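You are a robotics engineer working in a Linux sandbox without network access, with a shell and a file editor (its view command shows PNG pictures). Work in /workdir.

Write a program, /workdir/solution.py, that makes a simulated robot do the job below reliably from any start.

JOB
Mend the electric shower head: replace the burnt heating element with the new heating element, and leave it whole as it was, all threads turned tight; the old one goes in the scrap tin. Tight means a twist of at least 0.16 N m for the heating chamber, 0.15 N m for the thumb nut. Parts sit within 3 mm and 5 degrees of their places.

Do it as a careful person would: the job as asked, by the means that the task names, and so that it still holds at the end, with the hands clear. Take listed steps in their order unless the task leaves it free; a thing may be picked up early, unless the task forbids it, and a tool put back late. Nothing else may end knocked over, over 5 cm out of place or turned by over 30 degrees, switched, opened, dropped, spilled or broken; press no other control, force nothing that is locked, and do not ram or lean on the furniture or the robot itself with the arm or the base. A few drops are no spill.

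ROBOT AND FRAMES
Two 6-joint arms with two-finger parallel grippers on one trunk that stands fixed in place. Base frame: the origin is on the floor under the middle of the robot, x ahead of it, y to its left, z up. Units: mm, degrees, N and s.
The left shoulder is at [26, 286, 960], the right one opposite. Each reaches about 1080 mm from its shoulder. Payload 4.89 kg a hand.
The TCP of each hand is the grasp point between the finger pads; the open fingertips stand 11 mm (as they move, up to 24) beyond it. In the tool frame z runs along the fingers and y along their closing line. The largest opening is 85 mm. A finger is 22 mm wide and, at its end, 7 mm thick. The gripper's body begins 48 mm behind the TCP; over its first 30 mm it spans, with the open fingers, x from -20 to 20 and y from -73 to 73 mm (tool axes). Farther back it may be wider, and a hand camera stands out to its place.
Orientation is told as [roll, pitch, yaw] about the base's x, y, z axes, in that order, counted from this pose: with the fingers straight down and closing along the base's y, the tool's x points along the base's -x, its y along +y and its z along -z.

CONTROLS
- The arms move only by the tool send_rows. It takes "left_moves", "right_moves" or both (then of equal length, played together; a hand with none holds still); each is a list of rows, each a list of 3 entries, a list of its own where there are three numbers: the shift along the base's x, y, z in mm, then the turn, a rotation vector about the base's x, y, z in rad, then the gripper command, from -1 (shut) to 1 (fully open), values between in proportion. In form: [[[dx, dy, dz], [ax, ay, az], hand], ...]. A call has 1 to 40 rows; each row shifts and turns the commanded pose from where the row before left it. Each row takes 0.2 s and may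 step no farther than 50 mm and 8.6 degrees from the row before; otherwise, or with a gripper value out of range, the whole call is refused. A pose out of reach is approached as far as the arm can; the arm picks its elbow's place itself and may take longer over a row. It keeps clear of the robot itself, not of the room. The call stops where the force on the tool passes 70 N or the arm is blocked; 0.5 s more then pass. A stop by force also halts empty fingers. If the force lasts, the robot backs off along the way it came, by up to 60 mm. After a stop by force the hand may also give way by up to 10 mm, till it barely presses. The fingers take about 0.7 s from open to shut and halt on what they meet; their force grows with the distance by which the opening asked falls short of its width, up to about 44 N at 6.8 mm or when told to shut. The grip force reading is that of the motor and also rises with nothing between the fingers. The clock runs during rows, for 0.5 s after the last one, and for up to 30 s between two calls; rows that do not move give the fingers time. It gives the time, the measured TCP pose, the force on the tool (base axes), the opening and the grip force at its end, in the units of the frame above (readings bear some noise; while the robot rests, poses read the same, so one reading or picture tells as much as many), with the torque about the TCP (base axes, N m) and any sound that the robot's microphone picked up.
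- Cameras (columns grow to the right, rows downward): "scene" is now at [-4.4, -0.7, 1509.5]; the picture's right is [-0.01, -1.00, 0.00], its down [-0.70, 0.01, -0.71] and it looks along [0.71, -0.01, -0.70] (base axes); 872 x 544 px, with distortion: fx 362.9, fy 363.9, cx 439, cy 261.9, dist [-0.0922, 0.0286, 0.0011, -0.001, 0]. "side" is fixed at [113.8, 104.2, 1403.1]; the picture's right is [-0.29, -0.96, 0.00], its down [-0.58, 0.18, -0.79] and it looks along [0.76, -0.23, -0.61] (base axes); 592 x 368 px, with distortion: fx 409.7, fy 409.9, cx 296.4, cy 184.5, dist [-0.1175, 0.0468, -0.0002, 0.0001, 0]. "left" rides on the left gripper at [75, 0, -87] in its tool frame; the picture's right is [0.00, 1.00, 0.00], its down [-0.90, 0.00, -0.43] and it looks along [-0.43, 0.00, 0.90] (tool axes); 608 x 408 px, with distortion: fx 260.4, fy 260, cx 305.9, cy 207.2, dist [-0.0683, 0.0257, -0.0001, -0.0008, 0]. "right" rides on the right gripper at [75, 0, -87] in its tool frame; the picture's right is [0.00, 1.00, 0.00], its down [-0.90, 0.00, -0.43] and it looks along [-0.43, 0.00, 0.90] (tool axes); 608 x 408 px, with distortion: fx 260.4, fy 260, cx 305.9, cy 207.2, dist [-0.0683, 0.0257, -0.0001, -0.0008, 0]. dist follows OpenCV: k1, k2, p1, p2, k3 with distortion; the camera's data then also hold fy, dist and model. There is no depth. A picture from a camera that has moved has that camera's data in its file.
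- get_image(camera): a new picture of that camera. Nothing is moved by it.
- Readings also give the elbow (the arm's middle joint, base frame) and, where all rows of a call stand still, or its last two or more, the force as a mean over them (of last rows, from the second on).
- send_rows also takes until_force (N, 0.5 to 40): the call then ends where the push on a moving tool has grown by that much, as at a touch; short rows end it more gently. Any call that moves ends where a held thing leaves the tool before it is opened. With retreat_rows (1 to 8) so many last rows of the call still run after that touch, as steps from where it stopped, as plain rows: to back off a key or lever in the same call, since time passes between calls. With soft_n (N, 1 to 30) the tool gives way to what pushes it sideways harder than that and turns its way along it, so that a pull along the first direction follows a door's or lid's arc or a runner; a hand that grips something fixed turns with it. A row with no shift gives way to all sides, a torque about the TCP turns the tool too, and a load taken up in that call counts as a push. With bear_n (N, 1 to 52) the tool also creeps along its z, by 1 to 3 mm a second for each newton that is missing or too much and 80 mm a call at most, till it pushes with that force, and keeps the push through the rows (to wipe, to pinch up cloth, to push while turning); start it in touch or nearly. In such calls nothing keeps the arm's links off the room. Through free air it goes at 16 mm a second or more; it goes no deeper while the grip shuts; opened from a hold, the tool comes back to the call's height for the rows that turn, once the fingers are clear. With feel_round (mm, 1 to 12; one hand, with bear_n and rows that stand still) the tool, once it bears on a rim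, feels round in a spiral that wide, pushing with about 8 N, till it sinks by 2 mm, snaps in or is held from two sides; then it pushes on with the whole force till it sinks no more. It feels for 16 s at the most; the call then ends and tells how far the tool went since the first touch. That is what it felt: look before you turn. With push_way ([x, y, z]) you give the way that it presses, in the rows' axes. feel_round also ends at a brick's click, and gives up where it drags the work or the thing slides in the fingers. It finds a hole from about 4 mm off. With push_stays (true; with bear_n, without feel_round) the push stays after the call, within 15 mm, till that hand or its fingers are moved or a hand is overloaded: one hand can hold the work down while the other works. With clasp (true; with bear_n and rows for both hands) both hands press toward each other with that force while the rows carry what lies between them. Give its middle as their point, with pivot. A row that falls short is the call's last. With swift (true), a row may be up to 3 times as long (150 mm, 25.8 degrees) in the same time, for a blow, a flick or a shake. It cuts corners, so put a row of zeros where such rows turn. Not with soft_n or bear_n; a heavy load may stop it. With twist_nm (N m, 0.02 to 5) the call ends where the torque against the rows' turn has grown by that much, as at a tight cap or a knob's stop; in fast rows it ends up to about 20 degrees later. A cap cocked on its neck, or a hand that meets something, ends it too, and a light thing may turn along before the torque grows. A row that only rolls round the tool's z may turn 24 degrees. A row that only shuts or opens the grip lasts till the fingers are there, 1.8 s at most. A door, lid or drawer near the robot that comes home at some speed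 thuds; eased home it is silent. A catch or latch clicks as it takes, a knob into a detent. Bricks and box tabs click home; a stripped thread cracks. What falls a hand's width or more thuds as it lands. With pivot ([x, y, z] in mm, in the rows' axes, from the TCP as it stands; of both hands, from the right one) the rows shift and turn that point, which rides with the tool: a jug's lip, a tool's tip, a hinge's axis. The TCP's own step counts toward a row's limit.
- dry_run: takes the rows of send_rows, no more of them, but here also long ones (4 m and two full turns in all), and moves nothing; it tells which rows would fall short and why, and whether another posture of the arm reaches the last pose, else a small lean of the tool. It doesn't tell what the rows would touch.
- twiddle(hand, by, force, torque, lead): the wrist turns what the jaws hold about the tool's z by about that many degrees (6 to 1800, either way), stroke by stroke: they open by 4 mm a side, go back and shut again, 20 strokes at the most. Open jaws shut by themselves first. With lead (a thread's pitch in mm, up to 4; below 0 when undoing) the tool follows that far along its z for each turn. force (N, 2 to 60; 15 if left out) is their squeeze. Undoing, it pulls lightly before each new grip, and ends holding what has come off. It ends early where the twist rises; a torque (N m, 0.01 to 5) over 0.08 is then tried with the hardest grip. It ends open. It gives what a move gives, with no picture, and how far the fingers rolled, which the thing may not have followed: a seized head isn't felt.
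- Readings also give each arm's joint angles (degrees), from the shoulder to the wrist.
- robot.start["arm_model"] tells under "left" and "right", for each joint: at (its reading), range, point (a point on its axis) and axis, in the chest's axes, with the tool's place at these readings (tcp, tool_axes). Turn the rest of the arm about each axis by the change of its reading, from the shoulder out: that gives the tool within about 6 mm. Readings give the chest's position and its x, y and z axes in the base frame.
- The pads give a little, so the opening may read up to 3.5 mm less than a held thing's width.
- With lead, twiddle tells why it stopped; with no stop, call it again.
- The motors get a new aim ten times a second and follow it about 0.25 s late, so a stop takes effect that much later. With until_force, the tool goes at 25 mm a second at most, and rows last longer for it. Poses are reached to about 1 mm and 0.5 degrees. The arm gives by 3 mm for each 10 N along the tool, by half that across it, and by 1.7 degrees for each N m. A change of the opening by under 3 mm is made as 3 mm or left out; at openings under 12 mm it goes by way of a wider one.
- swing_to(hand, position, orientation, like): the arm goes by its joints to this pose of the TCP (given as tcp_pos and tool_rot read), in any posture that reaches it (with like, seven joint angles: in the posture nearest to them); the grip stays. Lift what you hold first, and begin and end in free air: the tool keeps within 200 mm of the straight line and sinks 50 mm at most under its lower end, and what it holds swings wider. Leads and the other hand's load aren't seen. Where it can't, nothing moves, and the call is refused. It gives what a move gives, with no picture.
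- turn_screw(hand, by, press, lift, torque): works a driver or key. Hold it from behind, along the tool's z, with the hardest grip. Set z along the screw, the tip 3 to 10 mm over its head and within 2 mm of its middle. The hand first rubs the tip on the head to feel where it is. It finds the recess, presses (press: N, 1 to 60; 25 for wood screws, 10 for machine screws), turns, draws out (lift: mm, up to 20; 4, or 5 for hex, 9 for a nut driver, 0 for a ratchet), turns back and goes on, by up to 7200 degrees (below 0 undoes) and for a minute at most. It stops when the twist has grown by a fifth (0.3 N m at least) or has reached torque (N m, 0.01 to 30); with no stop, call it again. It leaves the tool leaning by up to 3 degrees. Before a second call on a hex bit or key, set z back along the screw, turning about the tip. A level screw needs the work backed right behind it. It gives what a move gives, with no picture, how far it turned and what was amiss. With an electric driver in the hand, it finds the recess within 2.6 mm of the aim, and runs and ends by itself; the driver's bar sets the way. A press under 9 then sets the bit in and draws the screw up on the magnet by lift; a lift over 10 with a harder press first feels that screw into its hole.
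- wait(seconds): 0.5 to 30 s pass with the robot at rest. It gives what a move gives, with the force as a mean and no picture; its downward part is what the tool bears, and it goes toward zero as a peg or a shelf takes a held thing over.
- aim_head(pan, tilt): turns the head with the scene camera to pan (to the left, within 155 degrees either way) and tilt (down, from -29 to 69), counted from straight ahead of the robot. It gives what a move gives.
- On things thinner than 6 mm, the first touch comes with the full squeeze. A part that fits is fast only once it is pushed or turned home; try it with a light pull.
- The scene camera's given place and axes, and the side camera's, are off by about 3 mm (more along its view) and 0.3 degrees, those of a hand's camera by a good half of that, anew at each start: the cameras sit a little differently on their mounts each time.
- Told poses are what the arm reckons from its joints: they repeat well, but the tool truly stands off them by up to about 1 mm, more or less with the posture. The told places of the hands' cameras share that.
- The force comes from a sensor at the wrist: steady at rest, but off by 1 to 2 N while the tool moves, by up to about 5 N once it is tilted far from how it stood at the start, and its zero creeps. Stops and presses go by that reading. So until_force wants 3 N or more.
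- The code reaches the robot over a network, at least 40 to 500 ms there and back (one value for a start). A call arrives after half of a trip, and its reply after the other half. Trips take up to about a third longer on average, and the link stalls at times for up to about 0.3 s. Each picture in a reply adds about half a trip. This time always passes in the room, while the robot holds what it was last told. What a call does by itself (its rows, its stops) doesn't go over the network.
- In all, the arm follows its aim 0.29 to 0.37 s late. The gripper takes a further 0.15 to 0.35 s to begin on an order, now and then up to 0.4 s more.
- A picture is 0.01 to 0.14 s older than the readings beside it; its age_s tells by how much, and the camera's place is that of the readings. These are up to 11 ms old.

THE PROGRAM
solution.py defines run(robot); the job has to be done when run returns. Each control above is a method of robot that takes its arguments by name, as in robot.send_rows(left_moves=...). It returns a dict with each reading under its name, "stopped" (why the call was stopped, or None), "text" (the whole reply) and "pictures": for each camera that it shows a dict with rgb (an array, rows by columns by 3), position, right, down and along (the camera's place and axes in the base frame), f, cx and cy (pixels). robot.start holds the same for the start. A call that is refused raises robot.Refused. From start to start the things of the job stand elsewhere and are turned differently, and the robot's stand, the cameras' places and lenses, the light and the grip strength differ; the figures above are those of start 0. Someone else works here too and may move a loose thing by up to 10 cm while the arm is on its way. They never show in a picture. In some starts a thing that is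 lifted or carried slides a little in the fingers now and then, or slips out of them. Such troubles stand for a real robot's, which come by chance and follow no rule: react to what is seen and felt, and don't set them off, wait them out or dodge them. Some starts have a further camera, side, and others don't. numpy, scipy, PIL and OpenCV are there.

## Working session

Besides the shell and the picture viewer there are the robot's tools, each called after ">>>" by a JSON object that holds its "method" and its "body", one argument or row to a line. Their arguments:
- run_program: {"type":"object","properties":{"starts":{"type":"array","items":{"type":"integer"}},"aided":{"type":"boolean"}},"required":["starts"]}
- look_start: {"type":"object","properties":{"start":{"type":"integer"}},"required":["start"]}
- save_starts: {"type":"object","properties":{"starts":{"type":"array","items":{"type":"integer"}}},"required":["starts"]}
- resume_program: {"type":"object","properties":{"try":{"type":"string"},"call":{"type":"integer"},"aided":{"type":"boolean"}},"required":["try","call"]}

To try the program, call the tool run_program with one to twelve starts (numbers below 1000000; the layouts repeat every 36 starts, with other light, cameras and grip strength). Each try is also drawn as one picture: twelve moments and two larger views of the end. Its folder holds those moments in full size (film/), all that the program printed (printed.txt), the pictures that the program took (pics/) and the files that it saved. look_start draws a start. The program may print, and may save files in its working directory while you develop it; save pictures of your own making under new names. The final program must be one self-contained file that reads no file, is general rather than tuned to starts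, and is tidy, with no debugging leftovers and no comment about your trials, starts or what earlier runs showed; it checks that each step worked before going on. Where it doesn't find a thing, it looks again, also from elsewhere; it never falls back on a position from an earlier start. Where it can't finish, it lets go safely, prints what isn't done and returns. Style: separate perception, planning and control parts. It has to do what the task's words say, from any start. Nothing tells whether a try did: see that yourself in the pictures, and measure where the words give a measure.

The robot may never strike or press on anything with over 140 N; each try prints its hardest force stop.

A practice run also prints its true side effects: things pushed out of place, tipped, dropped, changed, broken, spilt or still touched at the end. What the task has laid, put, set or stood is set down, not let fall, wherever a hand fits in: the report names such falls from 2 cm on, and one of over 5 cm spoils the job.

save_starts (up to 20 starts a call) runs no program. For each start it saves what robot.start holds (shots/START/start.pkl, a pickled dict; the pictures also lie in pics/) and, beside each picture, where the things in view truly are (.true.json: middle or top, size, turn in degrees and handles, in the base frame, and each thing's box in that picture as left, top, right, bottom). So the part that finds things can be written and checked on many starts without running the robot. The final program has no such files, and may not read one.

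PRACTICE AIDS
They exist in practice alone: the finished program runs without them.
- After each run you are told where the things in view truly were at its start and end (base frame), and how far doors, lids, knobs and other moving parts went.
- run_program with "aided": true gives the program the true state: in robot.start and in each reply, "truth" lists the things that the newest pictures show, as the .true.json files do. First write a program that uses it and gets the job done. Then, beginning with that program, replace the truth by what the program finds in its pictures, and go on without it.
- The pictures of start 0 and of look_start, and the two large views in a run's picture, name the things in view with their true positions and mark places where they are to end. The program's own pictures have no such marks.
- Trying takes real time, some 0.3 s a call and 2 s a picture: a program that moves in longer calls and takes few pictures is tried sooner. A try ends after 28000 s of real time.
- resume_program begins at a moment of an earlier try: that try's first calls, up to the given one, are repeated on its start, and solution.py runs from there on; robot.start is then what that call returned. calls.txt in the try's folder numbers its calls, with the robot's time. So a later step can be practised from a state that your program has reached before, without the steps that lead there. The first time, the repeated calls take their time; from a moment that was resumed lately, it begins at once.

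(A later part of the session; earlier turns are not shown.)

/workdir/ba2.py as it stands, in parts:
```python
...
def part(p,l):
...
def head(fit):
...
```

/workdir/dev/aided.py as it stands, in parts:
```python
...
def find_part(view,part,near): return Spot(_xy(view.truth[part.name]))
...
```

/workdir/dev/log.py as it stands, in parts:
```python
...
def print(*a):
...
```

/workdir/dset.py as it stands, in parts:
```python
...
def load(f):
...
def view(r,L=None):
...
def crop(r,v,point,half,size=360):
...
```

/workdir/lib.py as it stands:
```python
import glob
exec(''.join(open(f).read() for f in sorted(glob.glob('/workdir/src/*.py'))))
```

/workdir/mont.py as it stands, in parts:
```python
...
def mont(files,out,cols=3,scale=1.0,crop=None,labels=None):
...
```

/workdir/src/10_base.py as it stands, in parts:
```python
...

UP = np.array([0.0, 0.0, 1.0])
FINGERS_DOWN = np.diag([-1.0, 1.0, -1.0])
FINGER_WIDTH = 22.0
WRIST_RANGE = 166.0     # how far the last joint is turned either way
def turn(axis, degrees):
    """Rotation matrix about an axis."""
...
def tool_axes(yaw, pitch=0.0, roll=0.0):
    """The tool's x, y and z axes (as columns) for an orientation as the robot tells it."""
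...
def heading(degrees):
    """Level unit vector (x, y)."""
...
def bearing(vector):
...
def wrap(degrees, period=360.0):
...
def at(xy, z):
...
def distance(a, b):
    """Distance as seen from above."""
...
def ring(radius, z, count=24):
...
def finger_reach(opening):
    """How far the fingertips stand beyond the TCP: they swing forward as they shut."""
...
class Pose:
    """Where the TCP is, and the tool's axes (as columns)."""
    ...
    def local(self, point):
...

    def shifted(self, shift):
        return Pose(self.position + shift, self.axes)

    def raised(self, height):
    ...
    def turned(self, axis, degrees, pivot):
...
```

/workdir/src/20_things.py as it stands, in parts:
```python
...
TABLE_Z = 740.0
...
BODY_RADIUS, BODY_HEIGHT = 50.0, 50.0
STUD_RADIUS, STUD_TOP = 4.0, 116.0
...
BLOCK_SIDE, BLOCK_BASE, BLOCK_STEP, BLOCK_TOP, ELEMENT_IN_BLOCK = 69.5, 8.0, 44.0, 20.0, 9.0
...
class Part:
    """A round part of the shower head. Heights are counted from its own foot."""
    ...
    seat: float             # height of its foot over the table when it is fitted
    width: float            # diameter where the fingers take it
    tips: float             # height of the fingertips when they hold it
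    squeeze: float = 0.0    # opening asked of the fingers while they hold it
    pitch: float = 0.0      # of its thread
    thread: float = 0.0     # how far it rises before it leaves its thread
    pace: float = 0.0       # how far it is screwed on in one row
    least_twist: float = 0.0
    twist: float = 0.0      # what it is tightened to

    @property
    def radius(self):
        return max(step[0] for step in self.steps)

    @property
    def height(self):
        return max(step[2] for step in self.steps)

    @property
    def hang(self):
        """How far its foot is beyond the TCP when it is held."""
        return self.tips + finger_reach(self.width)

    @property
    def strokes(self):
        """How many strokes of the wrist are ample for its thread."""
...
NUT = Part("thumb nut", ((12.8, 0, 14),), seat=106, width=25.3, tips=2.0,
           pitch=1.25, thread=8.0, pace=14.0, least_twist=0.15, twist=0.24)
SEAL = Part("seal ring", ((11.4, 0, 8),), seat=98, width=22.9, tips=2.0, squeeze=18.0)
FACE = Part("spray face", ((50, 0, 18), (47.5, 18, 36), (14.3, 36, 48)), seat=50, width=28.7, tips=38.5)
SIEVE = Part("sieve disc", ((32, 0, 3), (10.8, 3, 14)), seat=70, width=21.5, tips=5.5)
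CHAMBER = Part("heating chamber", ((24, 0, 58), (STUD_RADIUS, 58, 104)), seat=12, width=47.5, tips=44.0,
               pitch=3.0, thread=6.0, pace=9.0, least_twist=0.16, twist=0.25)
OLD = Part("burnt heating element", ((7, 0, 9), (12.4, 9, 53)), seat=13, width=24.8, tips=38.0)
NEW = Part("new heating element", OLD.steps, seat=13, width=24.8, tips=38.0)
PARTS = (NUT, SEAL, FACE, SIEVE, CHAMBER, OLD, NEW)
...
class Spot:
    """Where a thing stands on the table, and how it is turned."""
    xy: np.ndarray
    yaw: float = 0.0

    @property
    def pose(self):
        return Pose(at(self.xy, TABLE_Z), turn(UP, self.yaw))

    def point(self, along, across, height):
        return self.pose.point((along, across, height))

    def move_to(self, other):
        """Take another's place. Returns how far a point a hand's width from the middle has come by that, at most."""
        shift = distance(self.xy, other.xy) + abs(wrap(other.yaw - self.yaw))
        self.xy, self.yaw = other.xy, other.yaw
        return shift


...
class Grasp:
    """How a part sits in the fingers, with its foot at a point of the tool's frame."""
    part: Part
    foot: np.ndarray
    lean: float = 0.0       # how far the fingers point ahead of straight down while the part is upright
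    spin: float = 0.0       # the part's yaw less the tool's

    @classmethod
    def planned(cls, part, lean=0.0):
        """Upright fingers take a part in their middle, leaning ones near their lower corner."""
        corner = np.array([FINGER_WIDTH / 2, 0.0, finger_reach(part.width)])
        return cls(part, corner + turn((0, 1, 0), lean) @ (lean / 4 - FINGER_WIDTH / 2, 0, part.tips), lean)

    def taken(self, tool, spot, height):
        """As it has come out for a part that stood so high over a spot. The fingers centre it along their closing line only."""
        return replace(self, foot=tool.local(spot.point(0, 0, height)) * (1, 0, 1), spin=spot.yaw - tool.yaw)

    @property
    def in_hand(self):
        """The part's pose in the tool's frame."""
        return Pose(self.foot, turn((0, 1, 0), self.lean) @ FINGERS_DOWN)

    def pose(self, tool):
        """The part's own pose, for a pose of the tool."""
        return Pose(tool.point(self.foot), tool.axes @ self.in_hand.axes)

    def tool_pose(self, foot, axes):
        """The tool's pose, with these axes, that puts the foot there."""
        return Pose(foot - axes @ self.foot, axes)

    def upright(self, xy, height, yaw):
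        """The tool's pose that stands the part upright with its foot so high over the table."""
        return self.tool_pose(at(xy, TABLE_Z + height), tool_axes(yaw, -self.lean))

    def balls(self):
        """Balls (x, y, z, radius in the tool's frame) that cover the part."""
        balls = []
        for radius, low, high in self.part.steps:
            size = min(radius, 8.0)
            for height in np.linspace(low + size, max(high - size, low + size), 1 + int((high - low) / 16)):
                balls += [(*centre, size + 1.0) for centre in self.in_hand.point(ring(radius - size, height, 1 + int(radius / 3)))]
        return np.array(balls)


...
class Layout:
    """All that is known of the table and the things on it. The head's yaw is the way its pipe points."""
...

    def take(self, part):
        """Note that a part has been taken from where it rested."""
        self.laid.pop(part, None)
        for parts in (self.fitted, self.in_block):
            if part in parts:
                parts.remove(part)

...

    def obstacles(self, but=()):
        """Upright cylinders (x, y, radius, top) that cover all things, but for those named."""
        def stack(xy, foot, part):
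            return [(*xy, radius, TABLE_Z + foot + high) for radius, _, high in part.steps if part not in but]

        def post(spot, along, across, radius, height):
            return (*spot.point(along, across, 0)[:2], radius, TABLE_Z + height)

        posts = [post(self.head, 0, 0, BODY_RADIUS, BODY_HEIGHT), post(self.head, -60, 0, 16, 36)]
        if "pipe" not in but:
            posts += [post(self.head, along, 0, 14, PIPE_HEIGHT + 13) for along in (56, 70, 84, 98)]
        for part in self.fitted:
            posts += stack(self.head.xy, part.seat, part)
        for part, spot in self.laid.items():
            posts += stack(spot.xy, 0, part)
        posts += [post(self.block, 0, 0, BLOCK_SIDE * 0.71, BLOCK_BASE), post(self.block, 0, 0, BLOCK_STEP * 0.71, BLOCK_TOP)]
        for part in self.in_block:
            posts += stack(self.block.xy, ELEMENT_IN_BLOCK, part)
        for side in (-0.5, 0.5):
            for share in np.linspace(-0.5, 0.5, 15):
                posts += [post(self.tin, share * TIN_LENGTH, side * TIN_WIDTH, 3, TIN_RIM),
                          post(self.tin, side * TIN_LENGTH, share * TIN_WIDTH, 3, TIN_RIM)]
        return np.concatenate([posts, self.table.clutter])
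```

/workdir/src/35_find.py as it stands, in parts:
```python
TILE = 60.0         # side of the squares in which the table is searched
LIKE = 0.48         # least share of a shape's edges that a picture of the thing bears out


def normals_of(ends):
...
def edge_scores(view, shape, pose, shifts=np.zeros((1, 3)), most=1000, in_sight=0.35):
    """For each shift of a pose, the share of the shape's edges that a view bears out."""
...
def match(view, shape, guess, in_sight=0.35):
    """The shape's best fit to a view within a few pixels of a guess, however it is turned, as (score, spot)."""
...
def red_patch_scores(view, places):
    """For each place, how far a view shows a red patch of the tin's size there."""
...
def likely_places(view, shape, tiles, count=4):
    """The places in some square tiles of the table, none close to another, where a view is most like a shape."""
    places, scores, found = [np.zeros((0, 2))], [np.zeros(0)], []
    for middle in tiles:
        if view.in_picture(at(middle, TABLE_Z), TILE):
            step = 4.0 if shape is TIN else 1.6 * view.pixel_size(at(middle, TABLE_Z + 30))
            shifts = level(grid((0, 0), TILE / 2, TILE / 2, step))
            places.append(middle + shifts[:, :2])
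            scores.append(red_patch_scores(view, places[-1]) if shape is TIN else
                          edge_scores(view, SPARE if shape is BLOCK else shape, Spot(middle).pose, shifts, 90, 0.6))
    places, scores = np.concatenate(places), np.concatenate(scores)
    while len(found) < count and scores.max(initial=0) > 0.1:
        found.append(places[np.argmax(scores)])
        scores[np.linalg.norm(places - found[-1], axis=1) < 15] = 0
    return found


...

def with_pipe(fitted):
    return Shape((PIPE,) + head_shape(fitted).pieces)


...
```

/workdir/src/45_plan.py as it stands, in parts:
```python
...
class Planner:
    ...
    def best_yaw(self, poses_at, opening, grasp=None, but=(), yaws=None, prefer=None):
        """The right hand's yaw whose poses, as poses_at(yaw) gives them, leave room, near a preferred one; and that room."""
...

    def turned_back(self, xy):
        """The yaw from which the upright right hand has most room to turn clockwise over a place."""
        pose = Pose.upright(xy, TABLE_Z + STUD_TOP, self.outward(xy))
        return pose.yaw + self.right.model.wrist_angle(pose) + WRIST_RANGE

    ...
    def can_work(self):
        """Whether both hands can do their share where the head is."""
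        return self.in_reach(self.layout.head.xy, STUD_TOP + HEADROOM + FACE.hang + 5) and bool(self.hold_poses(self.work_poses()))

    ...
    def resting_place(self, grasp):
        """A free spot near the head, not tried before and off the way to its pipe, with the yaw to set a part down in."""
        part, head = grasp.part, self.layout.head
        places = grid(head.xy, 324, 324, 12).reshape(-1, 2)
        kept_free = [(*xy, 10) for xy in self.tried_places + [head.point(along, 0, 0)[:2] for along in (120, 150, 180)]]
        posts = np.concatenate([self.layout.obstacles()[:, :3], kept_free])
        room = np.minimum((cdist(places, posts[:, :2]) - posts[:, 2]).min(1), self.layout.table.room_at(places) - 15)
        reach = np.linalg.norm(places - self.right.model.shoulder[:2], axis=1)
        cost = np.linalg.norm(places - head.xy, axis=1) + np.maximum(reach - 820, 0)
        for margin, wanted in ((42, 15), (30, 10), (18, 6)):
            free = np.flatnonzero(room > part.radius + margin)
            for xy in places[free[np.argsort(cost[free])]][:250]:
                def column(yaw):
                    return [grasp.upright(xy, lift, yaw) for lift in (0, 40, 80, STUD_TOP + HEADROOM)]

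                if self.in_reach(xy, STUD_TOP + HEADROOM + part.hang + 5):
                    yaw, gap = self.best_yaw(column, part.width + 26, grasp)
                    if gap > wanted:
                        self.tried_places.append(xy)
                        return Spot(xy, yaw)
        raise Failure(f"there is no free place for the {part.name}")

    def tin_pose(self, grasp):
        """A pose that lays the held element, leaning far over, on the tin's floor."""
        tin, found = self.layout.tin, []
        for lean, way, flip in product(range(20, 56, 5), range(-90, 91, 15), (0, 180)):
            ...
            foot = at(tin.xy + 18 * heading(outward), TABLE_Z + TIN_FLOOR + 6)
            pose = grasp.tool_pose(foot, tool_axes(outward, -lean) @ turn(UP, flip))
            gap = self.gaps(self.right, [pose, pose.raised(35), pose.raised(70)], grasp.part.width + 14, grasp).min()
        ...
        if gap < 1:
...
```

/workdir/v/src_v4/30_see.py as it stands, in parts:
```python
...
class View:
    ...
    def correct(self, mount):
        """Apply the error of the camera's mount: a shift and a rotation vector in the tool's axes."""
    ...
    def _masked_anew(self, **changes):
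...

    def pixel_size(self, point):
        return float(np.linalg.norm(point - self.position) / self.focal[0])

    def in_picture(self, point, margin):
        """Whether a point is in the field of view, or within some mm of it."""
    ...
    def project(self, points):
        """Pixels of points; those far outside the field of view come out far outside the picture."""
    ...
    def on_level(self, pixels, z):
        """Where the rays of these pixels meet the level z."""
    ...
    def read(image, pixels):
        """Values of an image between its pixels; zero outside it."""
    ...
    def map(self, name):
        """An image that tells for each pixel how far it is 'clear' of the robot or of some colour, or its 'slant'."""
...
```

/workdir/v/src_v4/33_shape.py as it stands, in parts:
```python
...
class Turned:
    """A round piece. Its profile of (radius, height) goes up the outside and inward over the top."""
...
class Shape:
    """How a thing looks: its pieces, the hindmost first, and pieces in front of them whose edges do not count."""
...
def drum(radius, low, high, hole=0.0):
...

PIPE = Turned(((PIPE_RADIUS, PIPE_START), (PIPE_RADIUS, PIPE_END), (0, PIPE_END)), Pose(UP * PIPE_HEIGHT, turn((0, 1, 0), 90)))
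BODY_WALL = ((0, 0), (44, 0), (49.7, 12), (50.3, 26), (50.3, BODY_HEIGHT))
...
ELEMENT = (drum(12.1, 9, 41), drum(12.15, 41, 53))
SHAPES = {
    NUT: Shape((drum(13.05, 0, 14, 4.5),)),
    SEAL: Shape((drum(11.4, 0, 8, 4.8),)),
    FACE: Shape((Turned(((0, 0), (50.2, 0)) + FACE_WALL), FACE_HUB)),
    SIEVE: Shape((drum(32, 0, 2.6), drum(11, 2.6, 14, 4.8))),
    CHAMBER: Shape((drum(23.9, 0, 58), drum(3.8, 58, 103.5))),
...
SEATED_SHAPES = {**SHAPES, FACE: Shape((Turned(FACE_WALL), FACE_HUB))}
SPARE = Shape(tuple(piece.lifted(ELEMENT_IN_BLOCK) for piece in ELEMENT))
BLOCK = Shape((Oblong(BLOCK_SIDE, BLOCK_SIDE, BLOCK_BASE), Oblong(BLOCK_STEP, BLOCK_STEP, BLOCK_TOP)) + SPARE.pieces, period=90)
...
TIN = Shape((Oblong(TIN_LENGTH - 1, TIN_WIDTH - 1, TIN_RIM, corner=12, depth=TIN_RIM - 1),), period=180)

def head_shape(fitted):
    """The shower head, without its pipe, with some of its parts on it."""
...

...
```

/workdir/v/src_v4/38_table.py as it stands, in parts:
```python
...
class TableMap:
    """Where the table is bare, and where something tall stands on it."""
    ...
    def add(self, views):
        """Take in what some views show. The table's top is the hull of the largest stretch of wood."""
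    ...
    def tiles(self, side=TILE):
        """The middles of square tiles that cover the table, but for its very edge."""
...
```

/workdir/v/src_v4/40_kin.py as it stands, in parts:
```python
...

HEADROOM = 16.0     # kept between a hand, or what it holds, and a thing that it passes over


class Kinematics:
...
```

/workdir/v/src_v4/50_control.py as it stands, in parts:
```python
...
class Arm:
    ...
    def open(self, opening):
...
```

```bash
cd /workdir && for s in 4 5 9 10; do echo "== $s"; grep -n "NOW\|find_within Spot\|SAY" runs/022_start$s/log.txt | tail -n +4 | sed -E 's/PIC (d[0-9]+) [a-z]+ [^|]*\|/\1/' | cut -c1-170 | tail -22; done
```

```text
== 4
13:    = find_within Spot(1041.4,-323.5,-43.6) true scrap tin [1047.0,-321.0] -44.0 (3.5s)
33:    = find_within Spot(636.2,5.4,31.0) true new heating element [635.0,5.0] -59.0 (0.8s)
36:    = find_within Spot(1045.6,-320.8,-44.0) true scrap tin [1047.0,-321.0] -44.0 (0.8s)
105: 86 d017 NOW thumb nut [863.0,-320.0,747.0] tilt 0 yaw 130.0
119: 98 d020 NOW seal ring [768.0,-320.0,744.0] tilt 0 yaw -68.0
135:112 d023 NOW spray face [803.0,-80.0,764.0] tilt 0 yaw -9.0
151:125 d026 NOW sieve disc [816.0,-392.0,747.0] tilt 0 yaw -9.0
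187:SAY Setback: what the right hand held has slipped out.
209:SAY Setback: FAKE slip.
212:180 d030 NOW heating chamber [920.0,-267.0,764.0] tilt 90 yaw -46.0
228:    = find_within Spot(829.2,-243.6,-0.0) true burnt heating element [815.0,-224.0] -8.0 (0.3s)
256:    = find_within Spot(750.3,-180.3,-0.0) true shower body [799.0,-222.0] -8.0 (0.4s)
285:    = find_within Spot(750.7,-180.9,-0.1) true shower body [799.0,-222.0] -8.0 (0.3s)
315:    = find_within Spot(749.5,-182.1,0.0) true shower body [799.0,-222.0] -8.0 (0.4s)
345:    = find_within Spot(749.5,-181.7,-0.0) true shower body [799.0,-222.0] -8.0 (0.4s)
375:    = find_within Spot(751.7,-180.4,-2.3) true shower body [799.0,-222.0] -8.0 (0.3s)
376:SAY Setback: the heating chamber was not seen from close by.
406:    = find_within Spot(748.9,-179.1,-0.1) true shower body [799.0,-222.0] -8.0 (0.3s)
435:    = find_within Spot(749.1,-179.3,-0.3) true shower body [799.0,-222.0] -8.0 (0.3s)
465:    = find_within Spot(750.0,-180.0,0.0) true shower body [799.0,-222.0] -8.0 (0.4s)
513:SAY Stopped: the heating chamber is nowhere to be seen. Not done: take off the heating chamber, scrap the burnt heating element, plug in the new heating element, put 
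== 5
13:    = find_within Spot(1015.1,-199.2,-20.0) true scrap tin [1016.0,-200.0] -20.0 (3.9s)
32:    = find_within Spot(647.2,135.9,34.3) true new heating element [648.0,136.0] -56.0 (0.8s)
35:    = find_within Spot(1014.3,-199.8,-19.5) true scrap tin [1016.0,-200.0] -20.0 (0.7s)
105: 86 d017 NOW thumb nut [661.0,-70.0,747.0] tilt 0 yaw 105.0
120: 99 d020 NOW seal ring [840.0,-178.0,744.0] tilt 0 yaw -128.0
135:112 d023 NOW spray face [505.0,98.0,764.0] tilt 0 yaw -83.0
151:125 d026 NOW sieve disc [626.0,13.0,747.0] tilt 0 yaw -84.0
207:SAY Setback: FAKE slip.
209:177 d031 NOW burnt heating element [823.0,-140.0,753.0] tilt 90 yaw -32.0
218:    = find_within Spot(811.0,-155.3,-0.1) true burnt heating element [823.0,-140.0] -32.0 (0.2s)
225:    = find_within Spot(802.4,-157.6,-0.0) true burnt heating element [823.0,-140.0] -32.0 (0.1s)
232:    = find_within Spot(801.0,-159.6,-0.0) true burnt heating element [823.0,-140.0] -32.0 (0.1s)
239:    = find_within Spot(801.3,-157.3,-0.0) true burnt heating element [823.0,-140.0] -32.0 (0.2s)
250:    = find_within Spot(801.5,-157.4,-0.0) true burnt heating element [823.0,-140.0] -32.0 (0.2s)
257:    = find_within Spot(661.3,-216.3,-0.0) true thumb nut [661.0,-70.0] 105.0 (0.2s)
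258:SAY Setback: the burnt heating element was not seen from close by.
259:SAY Setback: the right hand has no free way.
260:SAY Setback: the right hand has no free way.
261:SAY Setback: the right hand has no free way.
262:SAY Setback: the right hand has no free way.
263:SAY Stopped: the right hand has no free way. Not done: scrap the burnt heating element, plug in the new heating element, put back the heating chamber, put back the si
== 9
354:    = find_within Spot(730.8,-109.0,0.5) true thumb nut [709.0,-123.0] 22.0 (0.3s)
381:    = find_within Spot(650.7,-98.8,0.0) true seal ring [661.0,-75.0] -80.0 (0.1s)
382:SAY Setback: the new heating element was not seen from close by.
398:    = find_within Spot(700.5,2.2,0.0) true shower body [746.0,-14.0] -51.0 (0.2s)
409:    = find_within Spot(807.8,-63.5,0.0) true new heating element [754.0,-58.0] 94.0 (0.1s)
425:    = find_within Spot(735.0,-109.5,-1.6) true thumb nut [709.0,-123.0] 22.0 (0.2s)
435:    = find_within Spot(678.7,-94.6,0.0) true seal ring [661.0,-75.0] -80.0 (0.1s)
452:    = find_within Spot(797.5,-73.0,0.0) true new heating element [754.0,-58.0] 94.0 (0.2s)
453:SAY Setback: the new heating element was not seen from close by.
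460:    = find_within Spot(784.2,69.8,0.0) true sieve disc [794.0,93.0] 24.0 (0.1s)
478:    = find_within Spot(797.7,-75.7,-5.9) true new heating element [754.0,-58.0] 94.0 (0.3s)
494:    = find_within Spot(733.3,-111.2,-1.9) true thumb nut [709.0,-123.0] 22.0 (0.2s)
503:    = find_within Spot(678.8,-95.0,0.0) true seal ring [661.0,-75.0] -80.0 (0.1s)
520:    = find_within Spot(631.6,-13.4,-0.0) true heating chamber [601.0,-14.0] 121.0 (0.2s)
521:SAY Setback: the new heating element was not seen from close by.
528:    = find_within Spot(536.2,-90.4,-0.0) true heating chamber [601.0,-14.0] 121.0 (0.1s)
534:    = find_within Spot(632.2,-88.6,0.0) true seal ring [661.0,-75.0] -80.0 (0.1s)
543:    = find_within Spot(604.7,-154.0,0.0) true seal ring [661.0,-75.0] -80.0 (0.1s)
550:    = find_within Spot(684.0,-133.4,1.5) true thumb nut [709.0,-123.0] 22.0 (0.1s)
560:    = find_within Spot(671.0,-97.2,0.0) true seal ring [661.0,-75.0] -80.0 (0.1s)
561:SAY Setback: the new heating element was not seen from close by.
562:SAY Stopped: the new heating element was not seen from close by. Not done: plug in the new heating element, put back the heating chamber, put back the sieve disc, put
== 10
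536:    = find_within Spot(782.7,-81.0,-5.6) true new heating element [761.0,-84.0] -3.0 (0.2s)
544:    = find_within Spot(779.9,-83.2,-0.1) true new heating element [761.0,-84.0] -3.0 (0.2s)
545:SAY Setback: the spray face was not seen from close by.
551:    = find_within Spot(780.4,-83.0,0.6) true new heating element [761.0,-84.0] -3.0 (0.2s)
557:    = find_within Spot(779.9,-82.9,-8.0) true new heating element [761.0,-84.0] -3.0 (0.2s)
563:    = find_within Spot(780.0,-82.9,0.7) true new heating element [761.0,-84.0] -3.0 (0.2s)
571:    = find_within Spot(780.0,-82.7,-0.6) true new heating element [761.0,-84.0] -3.0 (0.2s)
577:    = find_within Spot(777.7,-79.6,0.0) true new heating element [761.0,-84.0] -3.0 (0.2s)
578:SAY Setback: the spray face was not seen from close by.
585:    = find_within Spot(781.8,-83.2,-2.7) true new heating element [761.0,-84.0] -3.0 (0.2s)
591:    = find_within Spot(781.6,-81.7,0.1) true new heating element [761.0,-84.0] -3.0 (0.2s)
597:    = find_within Spot(780.6,-82.8,-1.8) true new heating element [761.0,-84.0] -3.0 (0.2s)
604:    = find_within Spot(780.4,-82.6,-2.5) true new heating element [761.0,-84.0] -3.0 (0.2s)
610:    = find_within Spot(780.5,-82.5,-1.3) true new heating element [761.0,-84.0] -3.0 (0.2s)
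611:SAY Setback: the spray face was not seen from close by.
618:    = find_within Spot(777.6,-80.8,7.3) true new heating element [761.0,-84.0] -3.0 (0.2s)
624:    = find_within Spot(778.8,-80.8,-2.0) true new heating element [761.0,-84.0] -3.0 (0.2s)
630:    = find_within Spot(780.5,-82.7,0.4) true new heating element [761.0,-84.0] -3.0 (0.2s)
639:    = find_within Spot(744.8,-77.6,-0.1) true shower body [744.0,-83.0] -1.0 (0.2s)
665:    = find_within Spot(772.8,-76.9,-0.0) true new heating element [761.0,-84.0] -3.0 (0.2s)
666:SAY Setback: the spray face was not seen from close by.
667:SAY Stopped: the spray face was not seen from close by. Not done: put back the spray face, put back the seal ring, put back the thumb nut.
```

```bash
cd /workdir && cat mont.py; cat > t_v.py <<'EOF'
import dset,sys,cv2
from mont import mont
fs=sys.argv[2:]
mont([dset.load('runs/%s.pkl'%f)['bgr'] for f in fs],'v/m1.png',int(sys.argv[1]),1,None,fs)
EOF
python3 t_v.py 2 022_start4/d031 022_start5/d033 022_start9/d037 022_start9/d040
```

```text
import sys,cv2,numpy as np
def mont(files,out,cols=3,scale=1.0,crop=None,labels=None):
    ims=[]
    for i,f in enumerate(files):
        im=cv2.imread(f) if isinstance(f,str) else f.copy()
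        if crop: im=im[crop[1]:crop[3],crop[0]:crop[2]]
        im=cv2.resize(im,None,fx=scale,fy=scale,interpolation=cv2.INTER_CUBIC if scale>1 else cv2.INTER_AREA)
        lab=labels[i] if labels else (f[-24:] if isinstance(f,str) else str(i))
        cv2.putText(im,lab,(3,14),0,0.45,(0,0,0),3);cv2.putText(im,lab,(3,14),0,0.45,(0,255,255),1)
        ims.append(im)
    h=max(i.shape[0] for i in ims);w=max(i.shape[1] for i in ims)
    rows=(len(ims)+cols-1)//cols
    M=np.zeros((rows*h,cols*w,3),np.uint8)
    for k,i in enumerate(ims): M[k//cols*h:k//cols*h+i.shape[0],k%cols*w:k%cols*w+i.shape[1]]=i
    cv2.imwrite(out,M)
if __name__=='__main__':
    mont(sys.argv[4:],sys.argv[1],int(sys.argv[2]),float(sys.argv[3]))
```

View /workdir/v/m1.png

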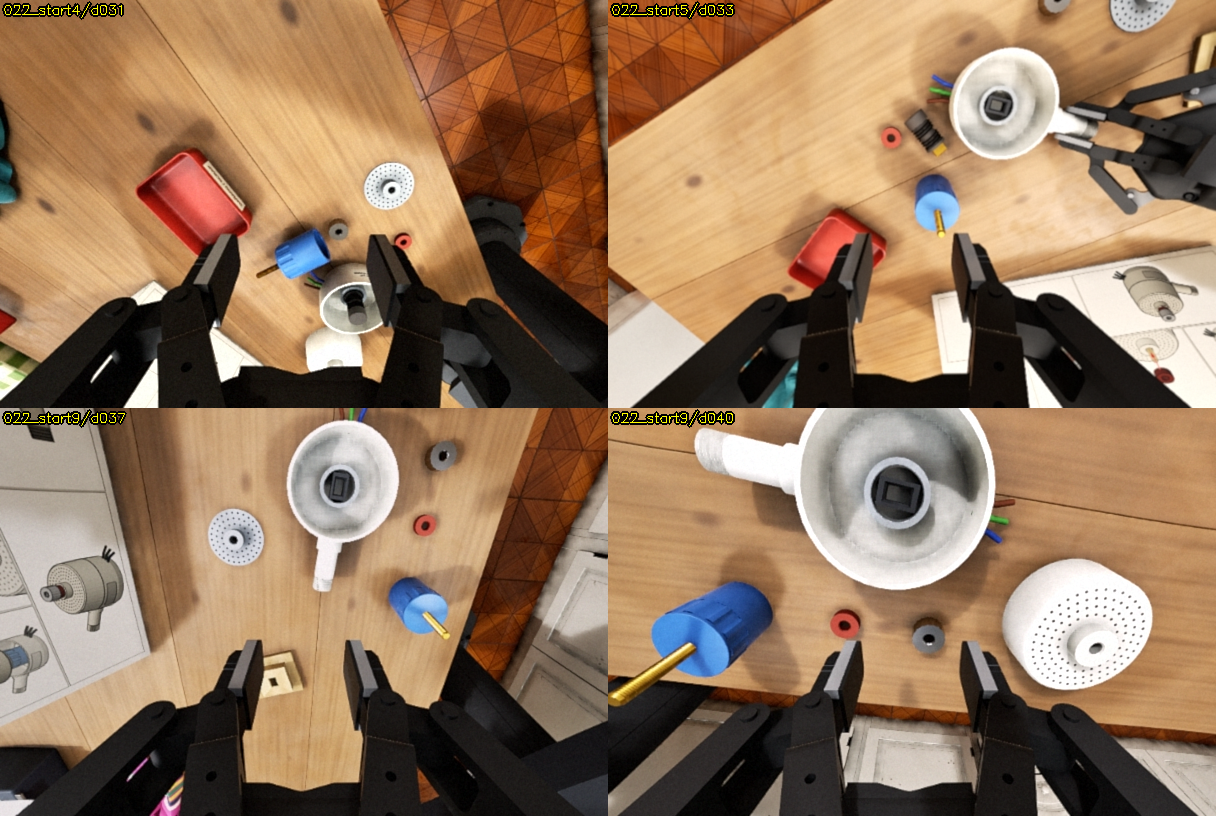

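```bash
cd /workdir && cat > t_fp.py <<'EOF'
import dset,glob,sys,pickle,ds,time,collections
from lib import *
import lib
NAME={p.name:p for p in PARTS}
def layout_of(r,table):
    L=Layout(table); L.head,L.block,L.tin=(Spot(*r[k]) for k in('head','block','tin'))
    L.fitted=[NAME[n] for n in r['fitted']]; L.laid={NAME[n]:Spot(xy) for n,xy in r['laid'].items()}
    L.in_block=[NEW] if 'new heating element' in r['truth'] and distance(r['truth']['new heating element']['centre'],L.block.xy)<10 else []
    return L
def table_of(d):
    fs=sorted(glob.glob(d+'/d*.pkl')); T=TableMap(); T.add([dset.view(dset.load(f)) for f in fs[:9]]); return T
def solids(L,but):
    out=[]
    def drum_(xy,r,lo,hi): out.append(at(xy,TABLE_Z)+np.concatenate([ring(r,lo),ring(r,hi)]))
    drum_(L.head.xy,BODY_RADIUS+2,0,BODY_HEIGHT)
    for p in L.fitted:
        for r,lo,hi in p.steps: drum_(L.head.xy,r+1,p.seat+lo,p.seat+hi)
    for p,s in L.laid.items():
        if p is not but:
            for r,lo,hi in p.steps: drum_(s.xy,r+2,lo,hi)
    return out
if __name__=='__main__':
  res=collections.defaultdict(list)
  for d in sys.argv[1:]:
    T=table_of(d); tiles=T.tiles()
    fs=[f for f in sorted(glob.glob(d+'/d*.pkl'))[14:]]
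    k=0
    for f in fs:
        r=dset.load(f)
        if r['held'] or 'seek' not in r['where']: continue
        k+=1
        if k%3: continue
        L=layout_of(r,T); v=dset.view(r).correct(r['mount']); c=v.on_level([[300,170]],TABLE_Z)[0][:2]
        tl=tiles[np.linalg.norm(tiles-c,axis=1)<220]
        for p in (NUT,SEAL,FACE,SIEVE,CHAMBER):
            t=r['truth'].get(p.name); tr=t and p in L.laid and (t.get('tilt') or 0)%180<5 and np.array(t['centre'][:2])
            row=[]
            for vv in (v,v._masked_anew(in_the_way=solids(L,p))):
                ms=[match(vv,SHAPES[p],Spot(xy),0.6) for xy in likely_places(vv,SHAPES[p],tl)]
                good=[s for s,sp in ms if isinstance(tr,np.ndarray) and distance(sp.xy,tr)<6]; bad=[(s,sp) for s,sp in ms if not(isinstance(tr,np.ndarray) and distance(sp.xy,tr)<25)]
                b=max(bad,key=lambda e:e[0],default=(0,None))
                row+=[max(good,default=np.nan),b[0]]
            res[p.name].append(row+[f])
  pickle.dump(res,open('v/fp.pkl','wb'))
  for n,rows in res.items():
    a=np.array([r[:4] for r in rows],float); print(n,len(a))
    for j,lab in enumerate(('true','false','true m','false m')):
        x=a[:,j][~np.isnan(a[:,j])]; print('   ',lab,len(x),np.percentile(x,[0,10,25,50,75,90,100]).round(2) if len(x) else '')
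EOF
time python3 t_fp.py runs/022_start4 runs/022_start9 runs/022_start10 runs/022_start5
```

```text
thumb nut 72
    true 49 [0.55 0.77 0.78 0.84 0.87 0.88 0.91]
    false 72 [0.37 0.67 0.7  0.75 0.8  0.82 0.84]
    true m 48 [0.28 0.76 0.78 0.84 0.86 0.88 0.91]
    false m 72 [0.28 0.3  0.32 0.37 0.42 0.46 0.53]
seal ring 72
    true 69 [0.54 0.74 0.77 0.81 0.82 0.85 0.87]
    false 72 [0.37 0.46 0.54 0.76 0.86 0.9  0.93]
    true m 66 [0.27 0.71 0.77 0.8  0.83 0.86 0.88]
    false m 72 [0.32 0.34 0.37 0.4  0.49 0.58 0.64]
spray face 72
    true 65 [0.62 0.67 0.69 0.75 0.81 0.83 0.88]
    false 72 [0.34 0.52 0.56 0.6  0.65 0.72 0.81]
    true m 65 [0.56 0.68 0.71 0.76 0.83 0.89 0.91]
    false m 72 [0.18 0.22 0.24 0.29 0.34 0.39 0.89]
sieve disc 72
    true 28 [0.76 0.78 0.8  0.84 0.86 0.88 0.9 ]
    false 72 [0.32 0.37 0.4  0.42 0.48 0.52 0.6 ]
    true m 28 [0.76 0.78 0.8  0.83 0.86 0.88 0.9 ]
    false m 72 [0.24 0.27 0.31 0.37 0.4  0.45 0.52]
heating chamber 72
    true 23 [0.59 0.74 0.79 0.8  0.82 0.84 0.88]
    false 72 [0.26 0.28 0.31 0.34 0.38 0.44 0.48]
    true m 23 [0.59 0.74 0.79 0.8  0.82 0.84 0.88]
    false m 72 [0.21 0.24 0.26 0.3  0.35 0.44 0.49]
real	3m42.084s
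user	3m41.381s
sys	0m0.322s
```

```bash
cd /workdir && cat > t_tp.py <<'EOF'
from t_fp import *
res=collections.defaultdict(list)
for d in sorted(glob.glob('runs/02[01]_start*')):
    for f in sorted(glob.glob(d+'/d*.pkl'))[16:]:
        r=pickle.load(open(f,'rb'))
        if r['held'] or not r['laid']: continue
        r=dset.load(f); L=layout_of(r,None); v=dset.view(r).correct(r['mount'])
        for p,s in L.laid.items():
            c=s.point(0,0,p.height/2)
            if p.name not in r['truth'] or not v.in_picture(c,-p.radius-20) or v.pixel_size(c)<0.85: continue
            vv=v._masked_anew(in_the_way=solids(L,p))
            pts=s.pose.point(np.concatenate([ring(p.radius,0),ring(p.steps[-1][0],p.height)]))
            if vv.read(vv.map('clear'),vv.project(pts)).mean()<0.85: continue
            res[p.name].append((match(vv,SHAPES[p],s,0.6)[0],f,v.pixel_size(c)))
for n,rows in res.items():
    x=np.array([r[0] for r in rows]); print(n,len(x),np.percentile(x,[0,5,10,25,50,75,100]).round(2),[(round(r[0],2),r[1][5:],round(r[2],1)) for r in sorted(rows)[:4]])
EOF
time python3 t_tp.py
```

```text
thumb nut 195 [0.61 0.69 0.72 0.77 0.85 0.89 0.94] [(np.float64(0.61), '021_start209/d050.pkl', 1.0), (np.float64(0.62), '021_start209/d044.pkl', 1.0), (np.float64(0.66), '021_start209/d047.pkl', 1.0), (np.float64(0.66), '021_start209/d041.pkl', 1.0)]
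sieve disc 59 [0.06 0.79 0.79 0.82 0.85 0.89 0.94] [(np.float64(0.06), '021_start202/d043.pkl', 1.2), (np.float64(0.73), '020_start145/d038.pkl', 1.2), (np.float64(0.78), '020_start20/d039.pkl', 1.4), (np.float64(0.79), '020_start145/d030.pkl', 1.0)]
seal ring 167 [0.76 0.78 0.8  0.82 0.85 0.87 0.9 ] [(np.float64(0.76), '020_start108/d035.pkl', 1.8), (np.float64(0.76), '020_start17/d039.pkl', 1.5), (np.float64(0.77), '021_start200/d035.pkl', 1.6), (np.float64(0.77), '020_start17/d041.pkl', 1.2)]
spray face 55 [0.21 0.59 0.65 0.73 0.77 0.79 0.93] [(np.float64(0.21), '021_start203/d046.pkl', 1.2), (np.float64(0.51), '020_start145/d040.pkl', 1.1), (np.float64(0.57), '020_start145/d025.pkl', 1.1), (np.float64(0.6), '020_start145/d043.pkl', 1.1)]
heating chamber 3 [0.76 0.77 0.77 0.78 0.81 0.82 0.83] [(np.float64(0.76), '020_start18/d030.pkl', 0.9), (np.float64(0.81), '021_start210/d030.pkl', 1.0), (np.float64(0.83), '020_start34/d033.pkl', 1.3)]
real	0m22.129s
user	0m20.894s
sys	0m1.086s
```

```bash
cd /workdir && cat > t_v2.py <<'EOF'
import dset,sys,cv2,glob
from mont import mont
ims=[];lab=[]
for run,name,fr in (('022_start5','burnt heating element',range(31,44)),('022_start9','new heating element',range(31,37)),('022_start4','heating chamber',range(30,36))):
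    for k in fr:
        try: r=dset.load('runs/%s/d%03d.pkl'%(run,k))
        except Exception: continue
        t=r['truth'].get(name)
        if not t or (t.get('tilt') or 0)<50: continue
        v=dset.view(r); c=t['centre']; ims.append(dset.crop(r,v,c,60/v.pixel_size(dset.np.array(c)),200)[0]); lab.append('%s %d'%(run[9:],k))
print(len(ims)); mont(ims[:18],'v/m1.png',6,1,None,lab)
EOF
python3 t_v2.py
```

```text
20
```

View /workdir/v/m1.png

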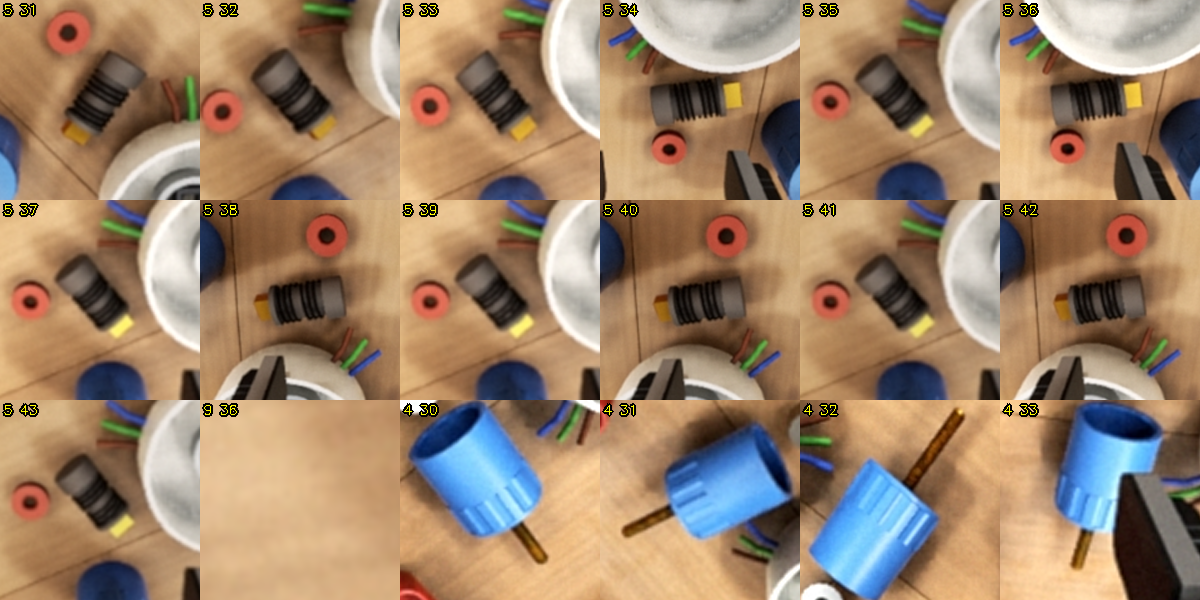

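```bash
cd /workdir && cp -r src v/src_v5 && cat > /tmp/ed1.py <<'EOF'
import re
def sub(f,a,b,n=1):
    s=open(f).read(); assert s.count(a)>=1,(f,a); assert n!=1 or s.count(a)==1,(f,a,s.count(a)); open(f,'w').write(s.replace(a,b))
def between(f,a,b,new):
    s=open(f).read(); i=s.index(a); j=s.index(b,i); open(f,'w').write(s[:i]+new+s[j:])
EOF
cat > /tmp/e2.py <<'EOF'
exec(open('/tmp/ed1.py').read())
B,T,S,H,F,P,J=('src/%s.py'%n for n in('10_base','20_things','30_see','33_shape','35_find','45_plan','60_job'))
sub(B,'''    def shifted(self, shift):''','''    def carrying(self, pose):
        """A pose that is given in this one's frame."""
        return Pose(self.point(pose.position), self.axes @ pose.axes)

    def shifted(self, shift):''')
sub(B,'UP = np.array([0.0, 0.0, 1.0])\n','UP = np.array([0.0, 0.0, 1.0])\nLEFTWARD = np.array([0.0, 1.0, 0.0])\n')
sub(T,'''    @property
    def strokes(self):''','''    @property
    def on_its_side(self):
        """Its pose in the frame of a spot on which it lies."""
        radius, low, high = max(self.steps)
        return Pose(np.array([-(low + high) / 2, 0.0, radius]), turn(LEFTWARD, 90))

    @property
    def strokes(self):''')
sub(T,'''    """Where a thing stands on the table, and how it is turned."""
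    xy: np.ndarray
    yaw: float = 0.0
''','''    """Where a thing is on the table, and how it is turned."""
    xy: np.ndarray
    yaw: float = 0.0
    lying: bool = False
''')
between(T,'    @classmethod\n    def planned','    def balls(self):','''    @classmethod
    def planned(cls, part, lean=0.0):
        """Upright fingers take a part in their middle, leaning ones nearer to their lower corner."""
        from_tips = (5.0 * np.sign(lean), 0.0, part.tips + FINGER_WIDTH / 2 * abs(np.sin(np.radians(lean))))
        return cls(part, UP * finger_reach(part.width) + turn(LEFTWARD, lean) @ from_tips, lean)

    def taken(self, tool, pose):
        """As it has come out for a part in a pose. The fingers centre it along their closing line only."""
        return replace(self, foot=tool.local(pose.position) * (1, 0, 1), spin=pose.yaw - tool.yaw)

    @property
    def in_hand(self):
        """The part's pose in the tool's frame."""
        return Pose(self.foot, turn(LEFTWARD, self.lean) @ FINGERS_DOWN)

    def pose(self, tool):
        """The part's own pose, for a pose of the tool."""
        return tool.carrying(self.in_hand)

    def around(self, pose, yaw):
        """The tool's pose, with some yaw, that holds the part in a pose."""
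        axes = pose.axes @ turn(UP, bearing(at(heading(yaw + 90), 0) @ pose.axes) - 90) @ self.in_hand.axes.T
        return Pose(pose.position - axes @ self.foot, axes)

    def upright(self, xy, height, yaw):
        """The tool's pose that stands the part upright with its foot so high over the table."""
        return self.around(Spot(xy).pose.raised(height), yaw)

''')
sub(T,'''    def take(self, part):''','''    def pose_of(self, part):
        """Of a part that is in the head, in the block or on the table."""
        if part in self.fitted:
            return self.head.pose.raised(part.seat)
        if part in self.in_block:
            return self.block.pose.raised(ELEMENT_IN_BLOCK)
        spot = self.laid[part]
        return spot.pose.carrying(part.on_its_side) if spot.lying else spot.pose

    def take(self, part):''')
sub(T,'''    def obstacles(self, but=()):
        """Upright cylinders (x, y, radius, top) that cover all things, but for those named."""''','''    def obstacles(self, but=()):
        return np.concatenate([self.posts(but), self.table.clutter])

    def posts(self, but=()):
        """Upright cylinders (x, y, radius, top) that cover the things of the job, but for those named."""''')
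sub(T,'''            posts += stack(spot.xy, 0, part)
''','''            if not spot.lying:
                posts += stack(spot.xy, 0, part)
            elif part not in but:
                posts.append(post(spot, 0, 0, 0.75 * part.height, 2 * part.radius))
''')
sub(T,'        return np.concatenate([posts, self.table.clutter])\n','        return np.array(posts)\n')
sub(S,'''    def pixel_size(self''','''    def between(self, posts):
        """The view of what is not behind some upright cylinders (x, y, radius, top)."""
        return self._masked_anew(in_the_way=[np.concatenate([ring(radius + 2, TABLE_Z), ring(radius + 2, top)]) + (x, y, 0)
                                             for x, y, radius, top in posts])

    def pixel_size(self''')
sub(H,'turn((0, 1, 0), 90)','turn(LEFTWARD, 90)')
sub(H,'''SPARE = Shape(''','''BLADE = drum(6.2, 0, 9)
LYING_SHAPES = {part: Shape(tuple(Turned(piece.profile, part.on_its_side) for piece in pieces), period=360) for part, pieces in
                ((CHAMBER, SHAPES[CHAMBER].pieces), (OLD, (BLADE,) + ELEMENT), (NEW, (BLADE,) + ELEMENT))}
SPARE = Shape(''')
sub(H,'''def head_shape(''','''def part_shape(part, lying):
    return (LYING_SHAPES if lying else SHAPES)[part]


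def head_shape(''')
sub(F,'''LIKE = 0.48         # least share of a shape's edges that a picture of the thing bears out
''','''LIKE = 0.48         # least share of a shape's edges that a picture of the thing bears out
PLAIN = 0.60        # the same for a small part that could be anywhere
''')
sub(F,'''            scores.append(red_patch_scores(view, places[-1]) if shape is TIN else
                          edge_scores(view, SPARE if shape is BLOCK else shape, Spot(middle).pose, shifts, 90, 0.6))
''','''            scores.append(red_patch_scores(view, places[-1]) if shape is TIN else
                          np.max([edge_scores(view, sought, Spot(middle, yaw).pose, shifts, 90, 0.6) for yaw in yaws], 0))
''')
sub(F,'''    places, scores, found = [np.zeros((0, 2))], [np.zeros(0)], []
''','''    sought = SPARE if shape is BLOCK else shape
    yaws = range(0, 180, 15) if sought.period else [0]
    places, scores, found = [np.zeros((0, 2))], [np.zeros(0)], []
''')
sub(F,'''def with_pipe(''','''def find_part(view, part, tiles):
    """Where a part stands or lies in some tiles of the table; None if it is not plainly seen."""
    found = []
    for lying in [False] * part.stands + [True] * (part in LYING_SHAPES):
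        shape = part_shape(part, lying)
        matches = [match(view, shape, Spot(xy), 0.6) for xy in likely_places(view, shape, tiles)]
        found += [(score, replace(spot, lying=lying)) for score, spot in matches if score > PLAIN]
    return max(found, key=lambda pair: pair[0])[1] if found else None


def with_pipe(''')
sub(T,'''    twist: float = 0.0      # what it is tightened to
''','''    twist: float = 0.0      # what it is tightened to
    stands: bool = True     # on its own foot
''')
sub(T,'''seat=13, width=24.8, tips=38.0)
NEW = Part("new heating element", OLD.steps, seat=13, width=24.8, tips=38.0)''','''seat=13, width=24.8, tips=38.0, stands=False)
NEW = replace(OLD, name="new heating element")''')
sub(P,'''    def turned_back(self''','''    def way_to_take(self, part, lying, prefer):
        """The grasp and the yaw to take a part with, and the room that they leave. Upright fingers are preferred."""
        pose = self.layout.pose_of(part)
        if lying:
            options = [(90.0, [pose.yaw]), (60.0, [pose.yaw]), (-60.0, [pose.yaw + 180])]
        else:
            options = [(lean, None) for lean in (0.0, 15.0, 25.0, 35.0)]
        found = []
        for lean, yaws in options:
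            grasp = Grasp.planned(part, lean)
            yaw, room = self.best_yaw(lambda yaw: [grasp.around(pose.raised(lift), yaw) for lift in (0, 20, 40, CARRY_HEIGHT)],
                                      self.right.opening, but=(part,), yaws=yaws, prefer=prefer)
            found.append((min(room, 16.0) - 14.0 * bool(lean), grasp, yaw, room))
        return max(found, key=lambda entry: entry[0])[1:]

    def turned_back(self''')
sub(P,'''HEADROOM = 16.0     # kept between a hand, or what it holds, and a thing that it passes over
''','''HEADROOM = 16.0     # kept between a hand, or what it holds, and a thing that it passes over
CARRY_HEIGHT = STUD_TOP + HEADROOM + 4      # at which a held part's foot passes over all things
''')
sub(P,'STUD_TOP + HEADROOM + FACE.hang + 5','CARRY_HEIGHT + FACE.hang')
sub(P,'for lift in (0, 40, 80, STUD_TOP + HEADROOM)]','for lift in (0, 40, 80, CARRY_HEIGHT)]')
sub(P,'STUD_TOP + HEADROOM + part.hang + 5','CARRY_HEIGHT + part.hang + 1')
sub(P,'pose = grasp.tool_pose(foot, tool_axes(outward, -lean) @ turn(UP, flip))','pose = grasp.around(Pose(foot, turn(UP, outward) @ turn(LEFTWARD, -lean)), outward + flip)')
EOF
python3 /tmp/e2.py && cat > t_ly.py <<'EOF'
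from t_fp import *
for run,p in (('022_start5',OLD),('022_start4',CHAMBER),('022_start9',NEW)):
    d='runs/'+run; T=table_of(d); tiles=T.tiles(); n=0
    for f in sorted(glob.glob(d+'/d*.pkl'))[30:]:
        r=dset.load(f)
        if 'seek' not in r['where']: continue
        n+=1
        if n>12: break
        L=layout_of(r,T); L.take(p); v=dset.view(r).correct(r['mount']).between(L.posts()); c=v.on_level([[300,170]],TABLE_Z)[0][:2]
        tl=tiles[np.linalg.norm(tiles-c,axis=1)<190]; t=time.process_time(); sh=LYING_SHAPES[p]
        ms=sorted([match(v,sh,Spot(xy),0.6) for xy in likely_places(v,sh,tl)],key=lambda e:-e[0]); tr=r['truth'].get(p.name)
        flip=match(v,Shape(sh.pieces),Spot(ms[0][1].xy,ms[0][1].yaw+180),0.6)[0] if ms else 0
        print(f[-12:],tr and tr['centre'][:2],[(round(float(s),2),sp.xy.round().tolist(),round(wrap(sp.yaw))) for s,sp in ms[:2]],'flip %.2f %.1fs'%(flip,time.process_time()-t),flush=True)
EOF
python3 t_ly.py
```

```text
Traceback (most recent call last):
  File "/tmp/e2.py", line 142, in <module>
    sub(P,'''HEADROOM = 16.0     # kept between a hand, or what it holds, and a thing that it passes over
    ~~~^^^^^^^^^^^^^^^^^^^^^^^^^^^^^^^^^^^^^^^^^^^^^^^^^^^^^^^^^^^^^^^^^^^^^^^^^^^^^^^^^^^^^^^^^^^^^^^^^^
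  File "<string>", line 3, in sub
AssertionError: ('src/45_plan.py', 'HEADROOM = 16.0     # kept between a hand, or what it holds, and a thing that it passes over\n')
python3.13: can't open file '/workdir/t_ly.py': [Errno 2] No such file or directory
```

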